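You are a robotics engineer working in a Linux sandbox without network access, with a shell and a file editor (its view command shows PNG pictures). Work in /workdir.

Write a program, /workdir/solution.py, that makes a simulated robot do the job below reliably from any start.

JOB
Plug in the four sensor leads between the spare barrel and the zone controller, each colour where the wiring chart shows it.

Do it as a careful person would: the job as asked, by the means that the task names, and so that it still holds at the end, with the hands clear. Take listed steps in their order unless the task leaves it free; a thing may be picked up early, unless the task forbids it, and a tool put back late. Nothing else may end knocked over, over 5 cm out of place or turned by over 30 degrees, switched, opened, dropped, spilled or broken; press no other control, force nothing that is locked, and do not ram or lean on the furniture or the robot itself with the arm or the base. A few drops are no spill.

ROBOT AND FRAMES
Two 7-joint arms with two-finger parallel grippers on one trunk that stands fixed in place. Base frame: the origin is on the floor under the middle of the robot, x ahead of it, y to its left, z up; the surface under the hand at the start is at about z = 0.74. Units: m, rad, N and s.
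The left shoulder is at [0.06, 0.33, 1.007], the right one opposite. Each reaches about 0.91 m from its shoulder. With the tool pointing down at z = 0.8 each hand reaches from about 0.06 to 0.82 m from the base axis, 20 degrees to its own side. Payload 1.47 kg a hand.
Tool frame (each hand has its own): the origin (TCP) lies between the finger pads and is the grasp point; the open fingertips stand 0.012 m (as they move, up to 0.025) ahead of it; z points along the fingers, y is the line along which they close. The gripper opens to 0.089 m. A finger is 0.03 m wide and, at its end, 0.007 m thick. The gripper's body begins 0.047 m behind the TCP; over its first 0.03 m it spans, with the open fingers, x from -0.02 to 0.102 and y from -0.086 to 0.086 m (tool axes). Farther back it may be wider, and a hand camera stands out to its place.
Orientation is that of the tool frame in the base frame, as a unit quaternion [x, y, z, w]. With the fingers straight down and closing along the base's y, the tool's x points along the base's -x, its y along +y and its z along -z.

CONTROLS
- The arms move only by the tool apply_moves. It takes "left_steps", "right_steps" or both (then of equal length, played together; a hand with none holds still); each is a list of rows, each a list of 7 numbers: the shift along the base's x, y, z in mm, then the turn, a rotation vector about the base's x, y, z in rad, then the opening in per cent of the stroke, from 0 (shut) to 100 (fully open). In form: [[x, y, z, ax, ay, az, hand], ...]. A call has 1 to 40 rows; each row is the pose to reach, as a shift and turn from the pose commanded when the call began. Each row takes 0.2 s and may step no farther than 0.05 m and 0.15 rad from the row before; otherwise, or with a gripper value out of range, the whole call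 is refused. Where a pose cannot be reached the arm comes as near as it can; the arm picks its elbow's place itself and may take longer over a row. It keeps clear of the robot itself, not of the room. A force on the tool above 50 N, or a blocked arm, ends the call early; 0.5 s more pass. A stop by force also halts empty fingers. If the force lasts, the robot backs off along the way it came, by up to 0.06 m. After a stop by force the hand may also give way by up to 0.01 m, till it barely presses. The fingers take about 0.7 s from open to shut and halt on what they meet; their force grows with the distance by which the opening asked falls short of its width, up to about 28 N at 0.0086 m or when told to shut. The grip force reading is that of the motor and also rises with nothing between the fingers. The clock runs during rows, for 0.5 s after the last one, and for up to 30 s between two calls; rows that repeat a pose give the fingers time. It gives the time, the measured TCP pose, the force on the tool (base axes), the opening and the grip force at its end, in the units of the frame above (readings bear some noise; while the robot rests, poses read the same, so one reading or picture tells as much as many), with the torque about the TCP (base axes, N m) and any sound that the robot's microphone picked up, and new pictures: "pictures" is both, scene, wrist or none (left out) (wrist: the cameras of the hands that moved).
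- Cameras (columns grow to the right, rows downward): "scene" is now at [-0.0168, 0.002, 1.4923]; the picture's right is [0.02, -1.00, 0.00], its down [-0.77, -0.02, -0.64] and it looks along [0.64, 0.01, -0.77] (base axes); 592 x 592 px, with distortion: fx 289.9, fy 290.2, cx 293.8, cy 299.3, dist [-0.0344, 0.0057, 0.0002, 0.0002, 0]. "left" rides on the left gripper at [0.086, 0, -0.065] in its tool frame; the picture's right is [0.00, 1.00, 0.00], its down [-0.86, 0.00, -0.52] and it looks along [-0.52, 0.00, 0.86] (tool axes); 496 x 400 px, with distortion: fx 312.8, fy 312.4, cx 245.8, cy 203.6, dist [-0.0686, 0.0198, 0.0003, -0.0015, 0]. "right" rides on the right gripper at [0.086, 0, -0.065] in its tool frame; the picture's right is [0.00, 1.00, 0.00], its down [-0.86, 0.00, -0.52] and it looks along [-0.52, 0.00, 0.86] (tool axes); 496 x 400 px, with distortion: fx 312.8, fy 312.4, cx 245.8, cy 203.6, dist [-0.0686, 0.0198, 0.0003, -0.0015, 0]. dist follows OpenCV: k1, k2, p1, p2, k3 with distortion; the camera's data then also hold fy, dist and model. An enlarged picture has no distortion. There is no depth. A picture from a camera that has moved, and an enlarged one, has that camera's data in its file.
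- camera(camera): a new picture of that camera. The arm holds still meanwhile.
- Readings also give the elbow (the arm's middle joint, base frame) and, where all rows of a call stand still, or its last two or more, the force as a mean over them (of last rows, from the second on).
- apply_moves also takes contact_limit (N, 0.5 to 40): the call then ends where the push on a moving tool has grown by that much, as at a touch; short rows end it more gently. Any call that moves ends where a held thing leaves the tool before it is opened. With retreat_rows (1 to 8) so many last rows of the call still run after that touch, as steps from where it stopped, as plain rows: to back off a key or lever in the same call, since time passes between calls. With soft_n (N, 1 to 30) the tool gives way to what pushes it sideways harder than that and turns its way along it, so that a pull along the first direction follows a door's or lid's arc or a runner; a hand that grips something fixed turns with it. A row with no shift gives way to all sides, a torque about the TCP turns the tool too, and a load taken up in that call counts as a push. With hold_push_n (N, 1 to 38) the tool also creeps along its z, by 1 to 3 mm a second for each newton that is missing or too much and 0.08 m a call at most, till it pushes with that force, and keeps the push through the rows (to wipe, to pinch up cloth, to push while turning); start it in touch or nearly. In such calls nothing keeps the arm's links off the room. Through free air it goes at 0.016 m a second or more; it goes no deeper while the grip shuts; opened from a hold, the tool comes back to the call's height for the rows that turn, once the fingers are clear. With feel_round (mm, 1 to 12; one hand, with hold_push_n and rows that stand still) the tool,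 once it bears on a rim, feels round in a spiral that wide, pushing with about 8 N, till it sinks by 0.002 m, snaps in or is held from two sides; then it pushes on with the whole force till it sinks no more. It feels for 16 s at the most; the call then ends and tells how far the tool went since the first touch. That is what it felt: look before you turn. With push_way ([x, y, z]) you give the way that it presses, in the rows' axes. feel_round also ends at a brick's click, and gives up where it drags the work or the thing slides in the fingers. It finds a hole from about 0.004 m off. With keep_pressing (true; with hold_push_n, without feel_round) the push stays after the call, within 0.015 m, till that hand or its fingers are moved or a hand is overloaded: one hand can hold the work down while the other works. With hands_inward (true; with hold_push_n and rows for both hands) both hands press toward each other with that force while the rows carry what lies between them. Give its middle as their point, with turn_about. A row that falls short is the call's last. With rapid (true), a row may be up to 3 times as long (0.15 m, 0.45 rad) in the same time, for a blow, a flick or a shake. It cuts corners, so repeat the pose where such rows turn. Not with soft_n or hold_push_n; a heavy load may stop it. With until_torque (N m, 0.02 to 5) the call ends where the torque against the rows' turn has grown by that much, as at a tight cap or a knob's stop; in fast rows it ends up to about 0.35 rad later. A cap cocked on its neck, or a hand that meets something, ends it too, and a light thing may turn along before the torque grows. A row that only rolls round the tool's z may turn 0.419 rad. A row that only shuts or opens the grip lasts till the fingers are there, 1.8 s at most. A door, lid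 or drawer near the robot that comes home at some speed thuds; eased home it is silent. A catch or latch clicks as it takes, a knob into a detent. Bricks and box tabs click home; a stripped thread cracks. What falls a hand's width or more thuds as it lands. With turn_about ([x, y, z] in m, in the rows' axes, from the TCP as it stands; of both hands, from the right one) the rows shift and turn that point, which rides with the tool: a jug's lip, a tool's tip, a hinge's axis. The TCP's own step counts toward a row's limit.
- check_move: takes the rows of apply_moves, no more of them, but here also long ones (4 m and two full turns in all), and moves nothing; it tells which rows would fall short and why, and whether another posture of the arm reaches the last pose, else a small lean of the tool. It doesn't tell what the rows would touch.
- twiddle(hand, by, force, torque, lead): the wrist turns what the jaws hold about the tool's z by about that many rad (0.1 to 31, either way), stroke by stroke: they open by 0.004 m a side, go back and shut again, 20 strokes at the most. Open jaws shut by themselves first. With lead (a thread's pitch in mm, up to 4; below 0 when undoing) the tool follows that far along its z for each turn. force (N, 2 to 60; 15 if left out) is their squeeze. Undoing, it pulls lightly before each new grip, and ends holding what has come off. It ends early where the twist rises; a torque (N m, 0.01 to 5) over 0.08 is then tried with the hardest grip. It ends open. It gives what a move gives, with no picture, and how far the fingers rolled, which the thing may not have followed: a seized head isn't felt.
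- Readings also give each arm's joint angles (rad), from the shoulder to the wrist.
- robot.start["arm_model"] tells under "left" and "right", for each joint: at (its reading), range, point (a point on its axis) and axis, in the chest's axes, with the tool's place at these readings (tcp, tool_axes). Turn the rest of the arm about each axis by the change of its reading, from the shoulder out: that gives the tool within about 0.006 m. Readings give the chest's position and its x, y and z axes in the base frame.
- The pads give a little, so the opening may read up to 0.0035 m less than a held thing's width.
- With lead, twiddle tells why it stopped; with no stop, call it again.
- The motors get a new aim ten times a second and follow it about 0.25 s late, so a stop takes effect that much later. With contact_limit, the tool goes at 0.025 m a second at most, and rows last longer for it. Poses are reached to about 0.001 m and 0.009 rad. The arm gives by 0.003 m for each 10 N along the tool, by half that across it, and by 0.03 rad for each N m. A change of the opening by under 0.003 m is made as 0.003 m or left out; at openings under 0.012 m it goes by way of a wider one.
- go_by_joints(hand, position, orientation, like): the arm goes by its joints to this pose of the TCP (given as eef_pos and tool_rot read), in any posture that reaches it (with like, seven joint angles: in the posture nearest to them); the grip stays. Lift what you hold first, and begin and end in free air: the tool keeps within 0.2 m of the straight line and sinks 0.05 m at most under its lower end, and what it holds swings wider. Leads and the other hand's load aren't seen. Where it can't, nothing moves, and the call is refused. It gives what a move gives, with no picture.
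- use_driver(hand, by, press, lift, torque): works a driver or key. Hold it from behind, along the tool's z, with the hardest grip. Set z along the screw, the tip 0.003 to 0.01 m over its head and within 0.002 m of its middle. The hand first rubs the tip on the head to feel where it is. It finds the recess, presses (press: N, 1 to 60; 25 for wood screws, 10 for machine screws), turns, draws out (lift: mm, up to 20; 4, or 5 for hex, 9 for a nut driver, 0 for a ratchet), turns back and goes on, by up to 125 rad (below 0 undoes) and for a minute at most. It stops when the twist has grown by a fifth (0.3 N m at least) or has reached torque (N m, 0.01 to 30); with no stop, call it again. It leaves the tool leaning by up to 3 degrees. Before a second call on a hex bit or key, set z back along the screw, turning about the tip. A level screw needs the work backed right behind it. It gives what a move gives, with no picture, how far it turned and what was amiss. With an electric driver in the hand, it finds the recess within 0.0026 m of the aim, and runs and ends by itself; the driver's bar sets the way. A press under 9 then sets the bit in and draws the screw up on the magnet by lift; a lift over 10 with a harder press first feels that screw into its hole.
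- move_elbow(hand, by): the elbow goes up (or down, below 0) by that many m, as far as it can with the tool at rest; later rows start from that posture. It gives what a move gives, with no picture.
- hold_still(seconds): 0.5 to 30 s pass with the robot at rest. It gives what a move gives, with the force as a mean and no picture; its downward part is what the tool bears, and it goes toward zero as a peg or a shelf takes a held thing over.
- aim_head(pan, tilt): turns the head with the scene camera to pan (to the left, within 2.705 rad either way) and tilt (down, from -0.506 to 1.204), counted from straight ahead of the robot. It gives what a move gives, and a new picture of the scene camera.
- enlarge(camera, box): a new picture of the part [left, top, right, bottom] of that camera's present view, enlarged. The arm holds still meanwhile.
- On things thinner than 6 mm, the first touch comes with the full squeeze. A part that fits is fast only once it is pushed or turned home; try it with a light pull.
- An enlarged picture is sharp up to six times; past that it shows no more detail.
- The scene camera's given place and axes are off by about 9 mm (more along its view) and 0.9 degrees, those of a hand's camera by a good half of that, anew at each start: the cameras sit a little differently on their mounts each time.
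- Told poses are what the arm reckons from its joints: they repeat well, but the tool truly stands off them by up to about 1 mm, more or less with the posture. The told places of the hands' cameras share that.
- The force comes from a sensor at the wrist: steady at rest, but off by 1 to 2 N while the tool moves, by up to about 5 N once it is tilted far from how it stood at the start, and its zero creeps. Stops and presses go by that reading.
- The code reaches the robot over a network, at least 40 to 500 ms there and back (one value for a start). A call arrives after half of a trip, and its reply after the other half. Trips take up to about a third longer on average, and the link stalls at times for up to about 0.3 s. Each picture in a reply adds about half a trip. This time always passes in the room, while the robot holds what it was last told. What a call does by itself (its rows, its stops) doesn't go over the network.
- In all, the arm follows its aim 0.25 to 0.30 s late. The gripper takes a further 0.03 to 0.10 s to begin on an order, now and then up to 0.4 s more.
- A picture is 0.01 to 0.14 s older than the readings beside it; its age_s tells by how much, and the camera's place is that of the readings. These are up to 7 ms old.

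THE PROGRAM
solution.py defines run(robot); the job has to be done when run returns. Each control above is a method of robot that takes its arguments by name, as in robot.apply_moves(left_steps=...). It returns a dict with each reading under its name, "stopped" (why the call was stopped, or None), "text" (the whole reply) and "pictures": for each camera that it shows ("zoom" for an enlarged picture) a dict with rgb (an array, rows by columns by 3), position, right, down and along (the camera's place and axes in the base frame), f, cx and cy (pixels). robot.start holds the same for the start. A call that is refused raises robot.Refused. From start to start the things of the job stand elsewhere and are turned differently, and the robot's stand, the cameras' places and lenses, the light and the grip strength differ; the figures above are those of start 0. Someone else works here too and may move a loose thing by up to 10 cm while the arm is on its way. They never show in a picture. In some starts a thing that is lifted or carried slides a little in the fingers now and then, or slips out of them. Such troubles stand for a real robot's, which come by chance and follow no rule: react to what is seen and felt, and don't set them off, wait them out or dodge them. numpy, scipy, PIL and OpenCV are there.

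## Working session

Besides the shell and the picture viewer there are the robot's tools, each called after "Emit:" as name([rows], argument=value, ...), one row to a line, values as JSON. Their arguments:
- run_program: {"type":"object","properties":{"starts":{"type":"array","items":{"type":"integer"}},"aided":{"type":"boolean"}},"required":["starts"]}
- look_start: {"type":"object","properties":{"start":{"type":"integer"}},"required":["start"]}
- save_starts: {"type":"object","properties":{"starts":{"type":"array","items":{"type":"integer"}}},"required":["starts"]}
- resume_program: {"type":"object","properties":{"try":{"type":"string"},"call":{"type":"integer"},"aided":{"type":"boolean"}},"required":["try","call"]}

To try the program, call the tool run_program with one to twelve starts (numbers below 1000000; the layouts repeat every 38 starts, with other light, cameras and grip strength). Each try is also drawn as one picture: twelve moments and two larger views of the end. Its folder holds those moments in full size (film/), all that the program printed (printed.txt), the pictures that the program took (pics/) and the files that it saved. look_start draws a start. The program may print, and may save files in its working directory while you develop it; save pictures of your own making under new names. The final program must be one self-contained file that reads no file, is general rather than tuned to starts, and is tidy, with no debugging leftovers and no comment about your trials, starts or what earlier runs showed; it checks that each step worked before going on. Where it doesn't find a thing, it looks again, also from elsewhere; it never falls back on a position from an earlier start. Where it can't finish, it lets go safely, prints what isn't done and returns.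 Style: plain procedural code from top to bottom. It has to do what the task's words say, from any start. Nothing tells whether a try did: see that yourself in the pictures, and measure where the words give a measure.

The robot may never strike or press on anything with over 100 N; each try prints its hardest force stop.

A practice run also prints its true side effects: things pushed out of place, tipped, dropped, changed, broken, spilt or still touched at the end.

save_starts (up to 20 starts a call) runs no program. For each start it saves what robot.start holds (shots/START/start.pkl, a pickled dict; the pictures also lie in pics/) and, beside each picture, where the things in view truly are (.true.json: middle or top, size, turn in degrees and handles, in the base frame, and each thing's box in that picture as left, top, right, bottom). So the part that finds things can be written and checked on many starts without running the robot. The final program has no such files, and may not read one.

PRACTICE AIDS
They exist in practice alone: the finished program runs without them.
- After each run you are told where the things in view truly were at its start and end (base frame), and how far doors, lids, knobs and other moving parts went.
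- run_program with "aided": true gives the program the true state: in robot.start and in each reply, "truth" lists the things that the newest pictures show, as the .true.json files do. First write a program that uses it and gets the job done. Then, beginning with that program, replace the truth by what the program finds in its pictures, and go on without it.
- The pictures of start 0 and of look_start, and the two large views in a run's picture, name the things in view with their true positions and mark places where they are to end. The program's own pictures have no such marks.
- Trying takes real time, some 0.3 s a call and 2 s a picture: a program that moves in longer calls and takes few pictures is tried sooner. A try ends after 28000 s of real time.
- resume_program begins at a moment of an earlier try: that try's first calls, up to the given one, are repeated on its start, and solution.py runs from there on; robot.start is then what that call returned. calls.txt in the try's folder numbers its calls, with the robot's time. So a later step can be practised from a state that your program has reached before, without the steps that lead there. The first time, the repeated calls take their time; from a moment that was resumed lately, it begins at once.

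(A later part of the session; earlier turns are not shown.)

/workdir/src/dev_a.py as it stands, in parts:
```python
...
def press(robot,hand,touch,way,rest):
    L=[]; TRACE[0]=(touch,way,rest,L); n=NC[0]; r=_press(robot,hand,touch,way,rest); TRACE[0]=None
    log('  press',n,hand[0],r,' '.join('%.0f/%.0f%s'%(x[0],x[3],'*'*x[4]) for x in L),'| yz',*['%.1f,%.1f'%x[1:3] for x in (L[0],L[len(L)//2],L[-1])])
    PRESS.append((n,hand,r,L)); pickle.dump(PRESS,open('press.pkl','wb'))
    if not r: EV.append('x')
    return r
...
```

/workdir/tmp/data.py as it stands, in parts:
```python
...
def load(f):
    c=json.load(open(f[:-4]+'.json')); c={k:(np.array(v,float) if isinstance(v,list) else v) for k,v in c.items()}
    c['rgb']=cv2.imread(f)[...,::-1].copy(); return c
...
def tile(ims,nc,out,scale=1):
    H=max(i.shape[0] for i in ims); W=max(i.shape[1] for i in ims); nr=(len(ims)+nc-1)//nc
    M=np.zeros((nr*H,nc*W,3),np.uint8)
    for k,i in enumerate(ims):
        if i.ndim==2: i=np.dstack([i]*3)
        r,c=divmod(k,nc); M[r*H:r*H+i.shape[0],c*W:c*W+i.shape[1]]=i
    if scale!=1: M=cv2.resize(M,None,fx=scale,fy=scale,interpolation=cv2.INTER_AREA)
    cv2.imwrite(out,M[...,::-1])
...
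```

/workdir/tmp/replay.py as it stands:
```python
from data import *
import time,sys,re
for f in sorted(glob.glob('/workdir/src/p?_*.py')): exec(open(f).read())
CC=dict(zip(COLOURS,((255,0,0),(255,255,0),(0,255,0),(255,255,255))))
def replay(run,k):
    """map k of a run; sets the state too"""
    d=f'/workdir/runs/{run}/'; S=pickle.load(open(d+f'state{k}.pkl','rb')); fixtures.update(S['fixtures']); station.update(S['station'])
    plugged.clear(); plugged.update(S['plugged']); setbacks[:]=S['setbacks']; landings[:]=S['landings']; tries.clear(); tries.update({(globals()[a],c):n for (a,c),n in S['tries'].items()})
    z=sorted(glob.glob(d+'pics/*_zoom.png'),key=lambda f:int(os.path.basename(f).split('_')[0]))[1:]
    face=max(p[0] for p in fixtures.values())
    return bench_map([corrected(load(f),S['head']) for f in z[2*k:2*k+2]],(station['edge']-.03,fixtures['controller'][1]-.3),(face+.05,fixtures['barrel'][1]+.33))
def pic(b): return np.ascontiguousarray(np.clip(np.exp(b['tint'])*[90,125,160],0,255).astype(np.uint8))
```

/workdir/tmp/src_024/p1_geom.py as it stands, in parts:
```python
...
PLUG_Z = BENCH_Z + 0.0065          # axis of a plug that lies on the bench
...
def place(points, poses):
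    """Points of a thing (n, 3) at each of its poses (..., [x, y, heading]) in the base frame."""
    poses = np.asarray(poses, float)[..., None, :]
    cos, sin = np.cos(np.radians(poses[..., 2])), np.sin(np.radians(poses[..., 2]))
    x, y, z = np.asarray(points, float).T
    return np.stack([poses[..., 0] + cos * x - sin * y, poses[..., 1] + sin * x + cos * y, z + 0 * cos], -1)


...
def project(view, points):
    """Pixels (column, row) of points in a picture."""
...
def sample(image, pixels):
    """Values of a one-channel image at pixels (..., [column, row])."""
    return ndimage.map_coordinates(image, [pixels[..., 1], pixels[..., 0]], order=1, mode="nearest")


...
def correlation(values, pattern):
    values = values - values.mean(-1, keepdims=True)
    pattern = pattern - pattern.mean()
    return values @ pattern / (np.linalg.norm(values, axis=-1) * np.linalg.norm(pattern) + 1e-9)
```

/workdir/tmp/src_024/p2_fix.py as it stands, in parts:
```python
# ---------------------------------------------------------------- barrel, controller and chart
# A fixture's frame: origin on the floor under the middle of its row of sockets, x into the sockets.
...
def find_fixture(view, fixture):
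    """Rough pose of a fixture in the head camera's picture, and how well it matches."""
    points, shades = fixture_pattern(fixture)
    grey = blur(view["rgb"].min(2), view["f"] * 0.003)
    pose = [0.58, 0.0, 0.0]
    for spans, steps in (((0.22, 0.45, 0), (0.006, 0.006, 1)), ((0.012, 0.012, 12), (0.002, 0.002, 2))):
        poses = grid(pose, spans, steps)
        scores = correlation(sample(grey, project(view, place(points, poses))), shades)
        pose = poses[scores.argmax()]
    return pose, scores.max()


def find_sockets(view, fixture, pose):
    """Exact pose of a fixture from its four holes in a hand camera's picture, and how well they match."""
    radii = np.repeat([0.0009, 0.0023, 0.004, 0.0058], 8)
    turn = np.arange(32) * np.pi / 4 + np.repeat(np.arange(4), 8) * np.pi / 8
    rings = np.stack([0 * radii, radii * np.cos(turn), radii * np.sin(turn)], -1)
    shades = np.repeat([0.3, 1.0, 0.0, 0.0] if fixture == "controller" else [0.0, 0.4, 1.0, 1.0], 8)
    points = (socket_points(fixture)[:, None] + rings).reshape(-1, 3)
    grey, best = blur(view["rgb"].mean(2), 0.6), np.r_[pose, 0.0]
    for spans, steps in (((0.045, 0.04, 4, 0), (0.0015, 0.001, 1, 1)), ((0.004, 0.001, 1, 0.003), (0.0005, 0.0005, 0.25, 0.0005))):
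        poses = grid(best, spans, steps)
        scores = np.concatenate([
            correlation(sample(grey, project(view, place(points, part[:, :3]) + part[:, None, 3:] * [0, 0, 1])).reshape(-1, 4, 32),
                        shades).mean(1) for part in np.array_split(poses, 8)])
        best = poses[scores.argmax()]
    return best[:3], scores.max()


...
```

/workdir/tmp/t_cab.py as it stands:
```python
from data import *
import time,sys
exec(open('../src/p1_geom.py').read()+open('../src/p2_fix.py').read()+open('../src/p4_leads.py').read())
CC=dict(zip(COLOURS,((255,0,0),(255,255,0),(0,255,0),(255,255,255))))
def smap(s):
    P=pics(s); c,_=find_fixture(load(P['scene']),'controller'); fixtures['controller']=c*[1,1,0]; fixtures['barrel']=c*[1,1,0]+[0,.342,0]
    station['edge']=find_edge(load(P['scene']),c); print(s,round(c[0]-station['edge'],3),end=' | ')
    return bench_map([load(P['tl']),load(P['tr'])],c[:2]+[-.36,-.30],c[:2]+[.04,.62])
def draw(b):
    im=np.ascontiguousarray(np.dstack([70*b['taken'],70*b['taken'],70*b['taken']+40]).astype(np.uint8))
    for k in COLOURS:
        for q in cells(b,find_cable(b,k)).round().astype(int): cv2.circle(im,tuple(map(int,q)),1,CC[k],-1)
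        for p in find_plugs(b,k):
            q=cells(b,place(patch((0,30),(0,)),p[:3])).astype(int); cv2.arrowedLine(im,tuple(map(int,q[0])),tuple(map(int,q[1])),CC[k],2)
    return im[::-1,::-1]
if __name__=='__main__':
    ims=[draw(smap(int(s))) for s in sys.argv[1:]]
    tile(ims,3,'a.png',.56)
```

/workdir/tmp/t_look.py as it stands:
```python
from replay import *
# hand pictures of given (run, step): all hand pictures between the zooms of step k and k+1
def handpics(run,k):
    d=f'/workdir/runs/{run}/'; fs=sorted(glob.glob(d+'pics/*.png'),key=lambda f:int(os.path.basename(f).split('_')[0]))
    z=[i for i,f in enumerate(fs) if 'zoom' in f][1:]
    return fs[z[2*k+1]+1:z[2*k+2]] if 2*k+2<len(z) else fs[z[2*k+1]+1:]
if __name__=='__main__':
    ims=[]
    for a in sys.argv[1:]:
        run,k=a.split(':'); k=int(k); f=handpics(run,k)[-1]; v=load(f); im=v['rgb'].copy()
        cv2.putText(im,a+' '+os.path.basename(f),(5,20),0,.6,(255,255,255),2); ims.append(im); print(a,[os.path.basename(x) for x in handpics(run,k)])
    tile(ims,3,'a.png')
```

View /workdir/tmp/a.png

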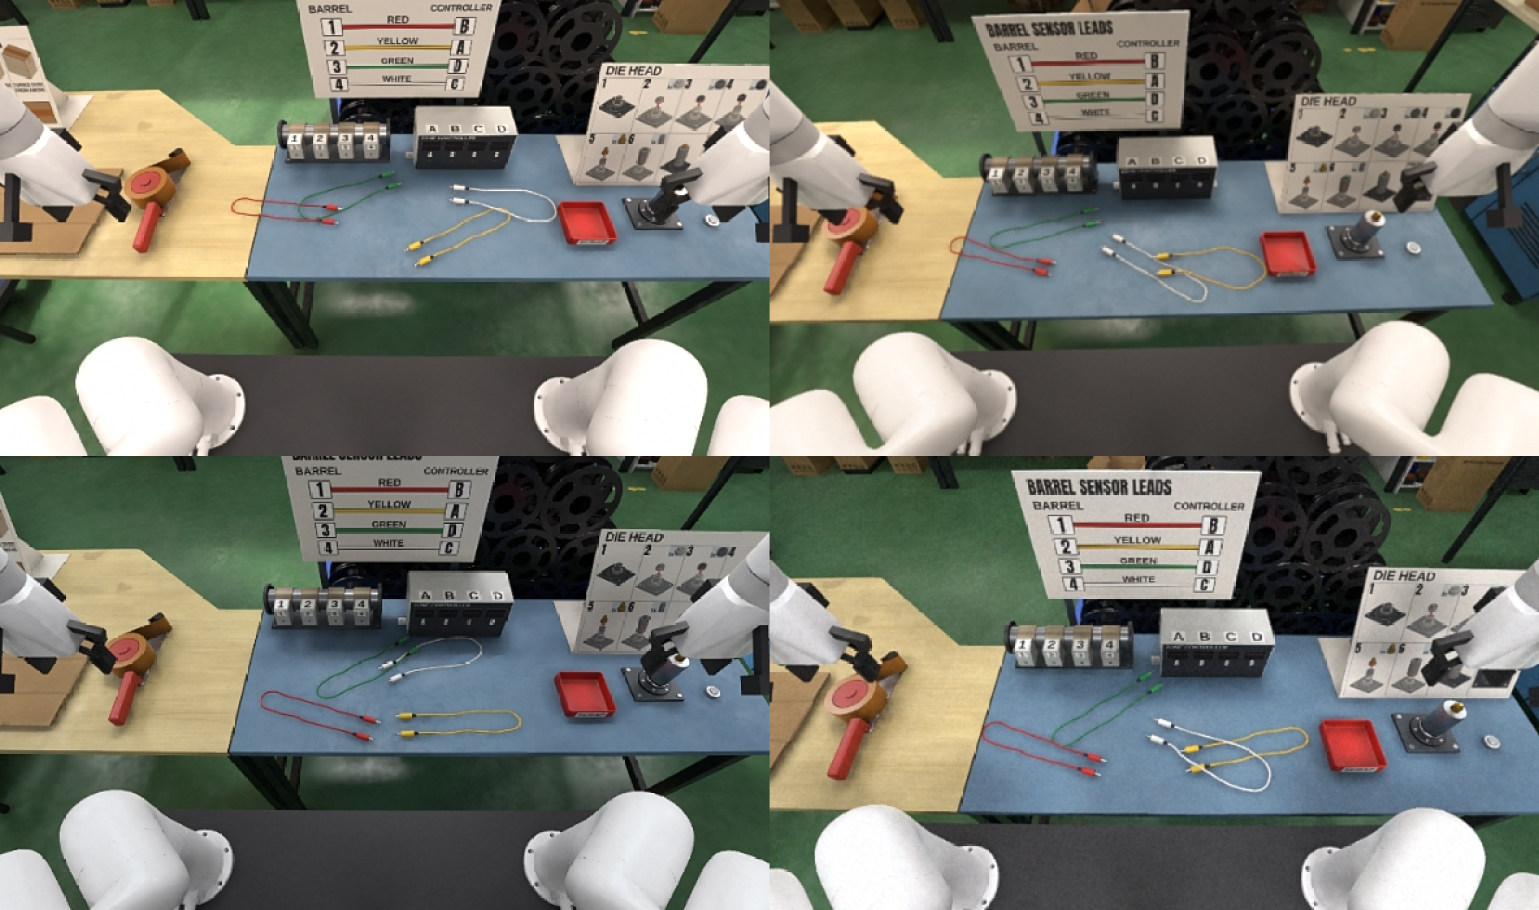

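```bash
cd /workdir/tmp; for a in 7:7 17:10 2:7 30:0 30:1 30:3 30:7 29:6 24:5 7:5; do s=${a%:*}; k=${a#*:}; echo "= $a"; awk -v k=$k '$2=="call"{p=($1==k)} p' ../runs/024_start$s/log.txt | grep -v "by joints" | head -5 | cut -c1-170; done; python3 t_look.py 024_start7:7 024_start17:10 024_start2:7 024_start30:0 024_start30:1 024_start29:6 024_start24:5 024_start7:5 >/dev/null; python3 -c "
import cv2; i=cv2.imread('a.png'); cv2.imwrite('a.png',cv2.resize(i,None,fx=.9,fy=.9,interpolation=cv2.INTER_AREA))"
```

```text
= 7:7
7 call 176 wL 0.57 left (0.179 -0.191 147) (0.348 0.000 1) (0.224 -0.296 157)
    181 l cont3 [0.1785, -0.1912, 0.7692] 138 0 -0 o 0.0221  left hand out of reach, approached as far as the arm can: row 9 (row 9: the arm would meet the robot's body; 
  FAILED lower
  FAILED take
= 17:10
10 call 296 yL 0.99 left (0.328 -0.112 6) (0.298 0.084 1) (0.328 -0.217 6)
    301 l cont3 [0.3334, -0.1094, 0.7687] 10 0 0 o 0.022  STOP row 10
  FAILED lower
  FAILED take
= 2:7
7 call 242 gC 1.07 left(0.400 -0.047 277) right(0.451 0.028 -78) (0.300 0.163 277)
    249 l  [0.4024, -0.0471, 0.767] -80 -6 0 o 0.0127 
    256 r cont3 [0.4521, 0.0283, 0.7704] -76 -6 -0 o 0.022  STOP row 10
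  FAILED lower
  FAILED take
= 30:0
0 call 18 wL 4.24 right (0.569 -0.259 9) (0.470 -0.026 1) (0.464 -0.349 -1)
    22 r cont6 [0.5688, -0.2639, 0.7893] 7 0 0 o 0.022  STOP row 4 
  FAILED lower
  FAILED take
= 30:1
1 call 28 gL 4.36 right (0.441 0.146 1) (0.527 0.042 1) (0.321 0.281 41)
    33 r cont3 [0.441, 0.1472, 0.7681] -5 0 -0 o 0.022  STOP row 10
    34 r  [0.441, 0.1472, 0.7681] -5 0 -0 o 0.0 
  FAILED take
= 30:3
3 call 52 wR 4.51 right (0.591 -0.096 -0)
    53 r  [0.5884, -0.0967, 0.8499] -1 -20 0 o 0.0 
    54 r cont6 [0.5885, -0.0947, 0.8461] -1 -20 0 o 0.0  STOP row 1 
  FAILED lower
    55 r  [0.5884, -0.0947, 0.8503] -1 -20 -0 o 0.0 
= 30:7
7 call 158 gR 0.80 left (0.591 0.173 0)
    159 l  [0.5879, 0.1714, 0.8494] -0 -20 0 o 0.0 
    160 l cont6 [0.5878, 0.1711, 0.8487] -0 -20 -0 o 0.0  STOP row 1 
  FAILED lower
    161 l  [0.5879, 0.1713, 0.849] -0 -20 -0 o 0.0 
= 29:6
6 call 214 yC 2.52 right(0.429 0.069 -244) left(0.506 0.054 111) (0.369 -0.051 -244)
    221 r  [0.4264, 0.0688, 0.7676] 111 -6 0 o 0.0128 
    230 l cont3 [0.5047, 0.0566, 0.7718] 87 -6 0 o 0.0216  STOP row 10
  FAILED lower
  FAILED take
= 24:5
5 call 145 gL 2.09 right (0.356 0.248 -18) (0.451 0.058 1) (0.206 0.248 52)
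    150 r cont3 [0.3563, 0.2461, 0.7688] -14 0 0 o 0.022  STOP row 10
  FAILED lower
  FAILED take
= 7:5
5 call 143 wL 1.74 left (0.179 -0.191 -33) (0.361 0.055 1) (0.344 -0.266 -3)
    148 l cont3 [0.1785, -0.192, 0.7683] -30 -0 -0 o 0.0223  left hand out of reach, approached as far as the arm can: row 9 (row 9: the arm would meet the robot's body; 
    149 l  [0.1785, -0.1921, 0.7685] -30 -0 -0 o 0.0 
  FAILED take
```

View /workdir/tmp/a.png

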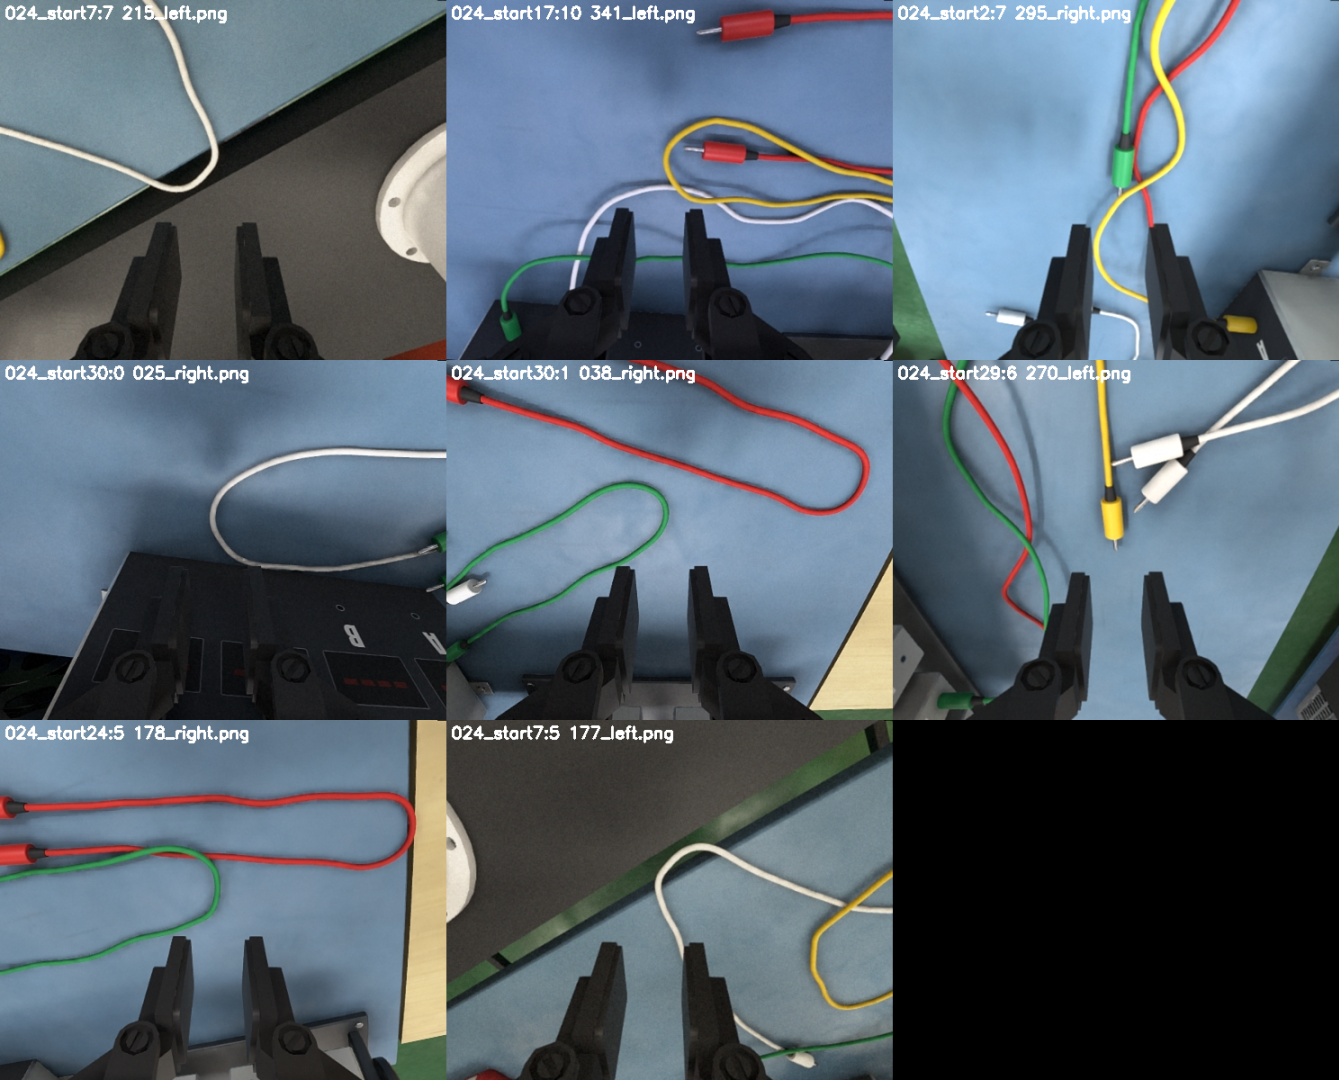

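```bash
cd /workdir/tmp
python3 - <<'E'
s=open('../src/p2_fix.py').read()
s=s.replace("""        scores = correlation(sample(grey, project(view, place(points, poses))), shades)
""","""        scores = np.concatenate([correlation(sample(grey, project(view, place(points, part))), shades) for part in np.array_split(poses, 40)])
""").replace("for part in np.array_split(poses, 8)])","for part in np.array_split(poses, 40)])")
open('../src/p2_fix.py','w').write(s)
E
cat > t_all2.py <<'E'
from t_cab import *
ims=[]
for s in range(24,38):
    v=load(f'../shots/{s}/pics/000_scene.png'); c,m=find_fixture(v,'controller'); b_,m2=find_fixture(v,'barrel')
    if m<m2 and m<.6: c=b_-[0,.342,0]
    x,y=np.meshgrid(np.arange(c[0]+.03,c[0]-.36,-.001),np.arange(c[1]+.62,c[1]-.3,-.001),indexing='ij')
    px=project(v,np.stack([x,y,0*x+PLUG_Z],-1)).astype(np.float32); im=cv2.remap(v['rgb'],px,None,cv2.INTER_CUBIC)
    q=lambda p:(int((c[1]+.62-p[1])*1000),int((c[0]+.03-p[0])*1000))
    cv2.line(im,(0,95),(2000,95),(0,0,0),1); cv2.line(im,(0,30),(2000,30),(255,255,255),1)
    for sg in (1,-1): cv2.circle(im,q([.06,.33*sg]),680,(255,0,255) if sg>0 else (0,255,255),2)
    cv2.putText(im,str(s),(5,im.shape[0]-6),0,1.3,(255,0,0),3); ims.append(im)
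tile(ims,3,'a.png',.55)
E
python3 t_all2.py
```

```text
(no output)
```

View /workdir/tmp/a.png

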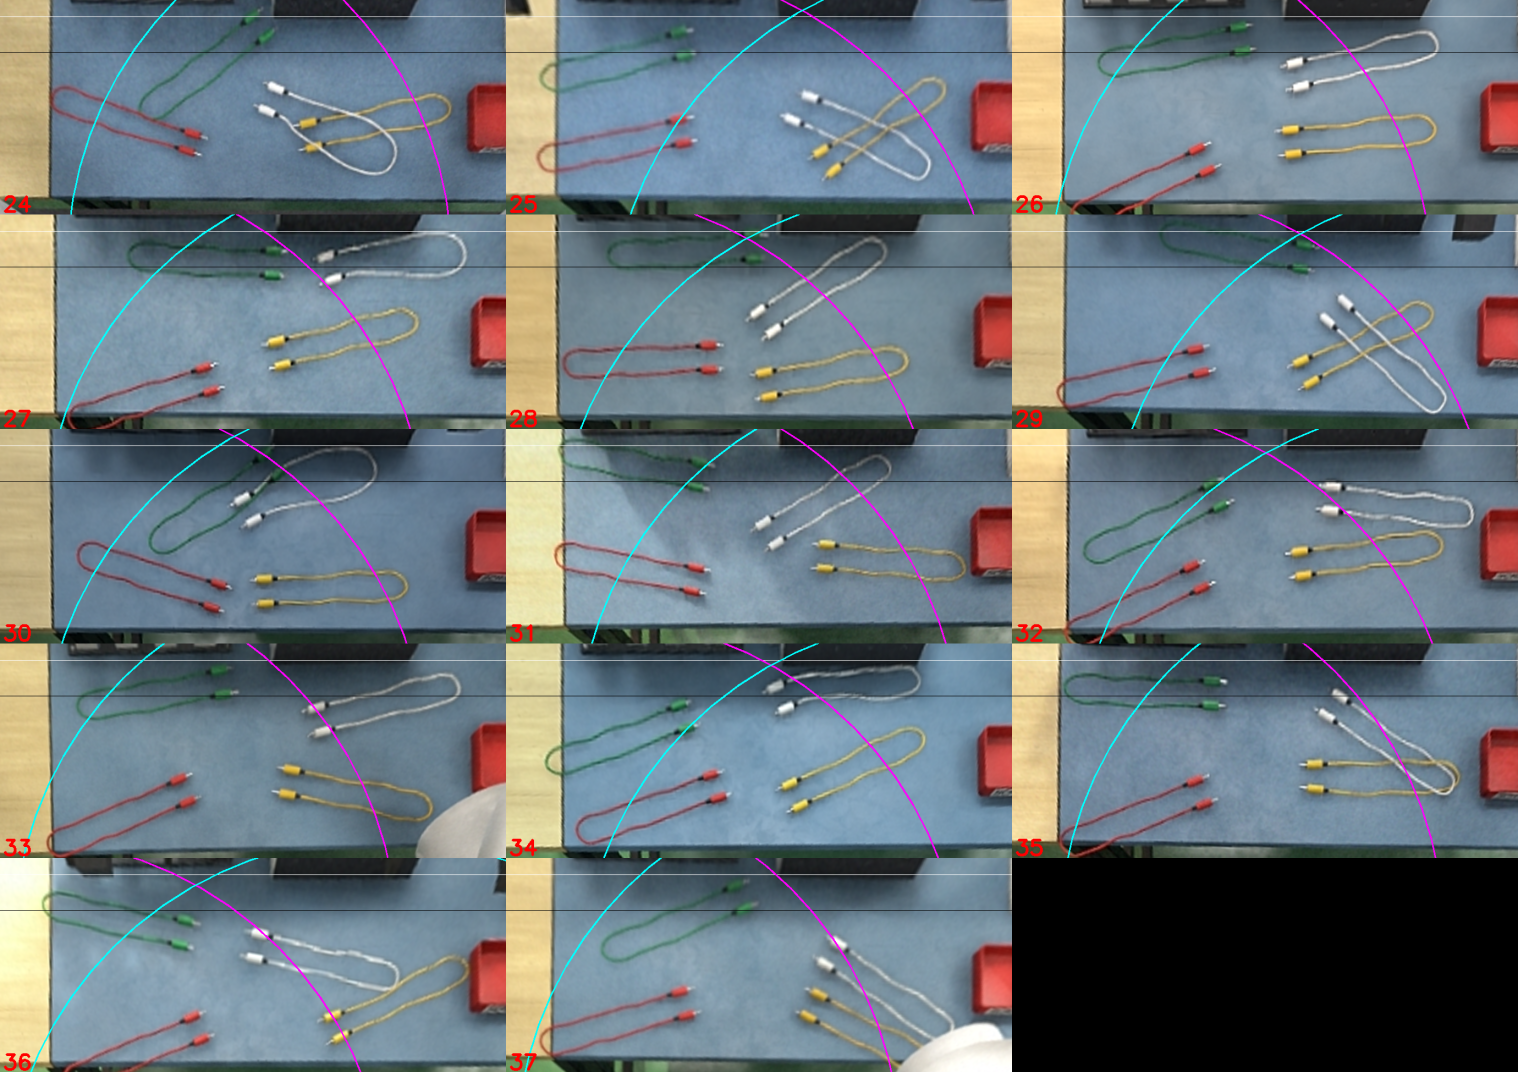

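```bash
cd /workdir/tmp; awk '$2=="call"{p=($1==7)} p' ../runs/024_start5/log.txt | cut -c1-330 | tail -12; python3 - <<'E'
import pickle,numpy as np
np.set_printoptions(precision=2,suppress=True,linewidth=200)
for s,ns in ((5,(237,251)),(24,(355,368))):
  for n,h,r,L in pickle.load(open(f'/workdir/runs/024_start{s}/press.pkl','rb')):
    if n in ns: print(s,n); print(np.array(L,float)[[0,1,2,4,6,-5,-4,-3,-2,-1] if s==5 else [0,2,4,-2,-1]])
E
```

```text
    213 r  [0.5398, 0.0648, 0.7688] -72 -6 -0 o 0.0129 
    220 l  [0.6093, 0.1592, 0.8214] -0 -6 0 o 0.0129 
    221 l cont3 [0.6227, 0.16, 0.8221] -0 -6 0 o 0.0129  STOP row 12
  press 221 l True 2/3 4/5 5/4 7/5 7/7 9/11 9/13 11/13 12/13* 13/16 13/20 13/0 | yz 0.1,0.2 0.3,0.6 0.1,0.2
    236 r  [0.6095, -0.2332, 0.7995] 0 -6 -0 o 0.0129 
  press 237 r False 4/1 4/5 4/9 4/14 5/16 5/19 6/23 6/25 6/29 6/31 5/3 | yz 0.3,-1.1 0.3,-2.0 0.4,-3.1
    249 r  [0.6094, -0.233, 0.7992] 0 -6 -0 o 0.0129 
    251 r hold9 feel5 [0.6341, -0.2333, 0.8009] 0 -5 -1 o 0.0129  the right tool went since the first touch: [0.0066, -0.0001, 0.002] stopped in row 2 (right hand): it sank and bears again, or is held from two sides; the commanded pose is now the measured one
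    263 ['stopped in row 2 (right hand): the force on the tool passed its limit at 62 N (the readings are from after the stop); the commanded pose is now the measured one']
  press 251 r True 12/6 12/10 12/14 13/17 13/20 13/24 13/25 16/21 17/24 21/23* 21/17 21/-1 21/9 | yz 0.1,0.6 0.2,1.0 0.1,-1.5
    270 by joints left []
    272 by joints right []
5 237
[[ 4.    0.3  -1.1   1.4   0.   -0.3  -0.2   0.12 -5.96 -0.01  0.03  0.13  0.  ]
 [ 4.    0.4  -1.1   5.4   0.   -0.4   1.8   0.12 -5.84 -0.01  0.01  0.15 -0.02]
 [ 4.2   0.5  -1.2   9.1   0.   -0.7   1.8   0.11 -5.5  -0.01  0.01  0.25 -0.02]
 [ 4.7   0.4  -1.6  16.1   0.   -0.3   2.2   0.34 -4.81 -0.01  0.03  0.39 -0.01]
 [ 5.6   0.2  -2.2  22.6   0.   -0.7   2.4   0.35 -4.24 -0.13  0.01  0.52 -0.02]
 [ 5.6   0.2  -2.2  22.6   0.   -0.7   2.4   0.35 -4.24 -0.13  0.01  0.52 -0.02]
 [ 5.6   0.2  -2.   24.8   0.   -0.8   2.6   0.35 -3.9  -0.13  0.    0.58 -0.02]
 [ 5.7   0.3  -1.9  29.2   0.   -1.2   4.8   0.35 -3.67 -0.13 -0.01  0.61 -0.03]
 [ 6.    0.2  -1.7  31.1   0.   -0.3   3.3   0.46 -3.32 -0.13 -0.01  0.72 -0.01]
 [ 4.9   0.4  -3.1   3.4   0.   -0.4   0.7   0.12 -5.96 -0.01  0.02  0.18 -0.01]]
5 251
[[12.2   0.1   0.6   5.9   0.   -0.7   2.3   0.12 -4.59 -0.23  0.02  0.03 -0.03]
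 [12.2   0.1   0.7   9.6   0.   -0.8   2.7   0.12 -4.36 -0.23  0.01  0.02 -0.03]
 [12.4   0.1   0.7  14.4   0.   -1.3   4.5   0.12 -4.01 -0.23  0.02  0.11 -0.03]
 [12.8   0.2   1.   19.7   0.   -0.4   3.3   0.24 -3.32 -0.24  0.04  0.28 -0.05]
 [13.2   0.2   1.   25.    0.   -0.7   3.    0.24 -2.63 -0.35  0.02  0.48 -0.06]
 [17.1  -0.   -0.2  23.8   0.   -0.3   0.2   0.23 -2.52 -0.23  0.05  0.42 -0.02]
 [20.5   0.2  -1.3  22.6   1.    0.6  -4.6  -0.1  -4.7  -0.34  0.22 -1.32 -0.26]
 [20.9   0.3  -1.6  16.6   0.   -2.   -2.8  -0.2  -5.27 -0.56  0.09  0.33 -0.01]
 [20.7   0.5  -1.6  -0.7   0.    0.3  -2.6   0.05 -5.27 -1.03  0.05  0.08  0.02]
 [20.7   0.1  -1.5   8.7   0.    0.    4.   -0.24 -5.04  0.24  0.03  0.04 -0.03]]
24 355
[[ 4.16 -0.37  0.3   2.8   0.   -0.2  -0.4  -0.34 -5.96 -0.1  -0.01  0.14 -0.01]
 [ 4.36 -0.37 -0.2  13.3   0.    0.1   4.1  -0.46 -5.5   0.02  0.    0.24  0.  ]
 [ 4.56 -0.37  0.1  19.    0.    0.6   5.3  -0.46 -5.04  0.02  0.    0.29  0.01]
 [ 5.16 -0.37  0.6  31.3   0.   -0.4   3.7  -0.58 -3.55  0.25 -0.02  0.72 -0.03]
 [ 4.06 -0.07  0.5   2.9   0.    0.   -0.3  -0.34 -5.96 -0.1  -0.07  0.19 -0.03]]
24 368
[[ 9.36  0.53  3.8   7.5   0.    0.6   2.9  -0.35 -3.09  0.12  0.03 -0.02  0.06]
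 [ 9.56  0.53  3.9  16.    0.    1.    4.9  -0.23 -2.63  0.23 -0.01  0.09  0.07]
 [ 9.86  0.53  4.1  21.3   0.    1.2   4.4  -0.35 -1.95  0.24 -0.05  0.28  0.07]
 [10.36  0.23  4.2  31.2   0.    0.5   3.6  -0.46 -0.92  0.23 -0.02  0.49  0.07]
 [ 9.66  0.73  3.1   3.    0.   -0.2  -3.2  -0.46 -2.86  0.13  0.01  0.12 -0.01]]
```

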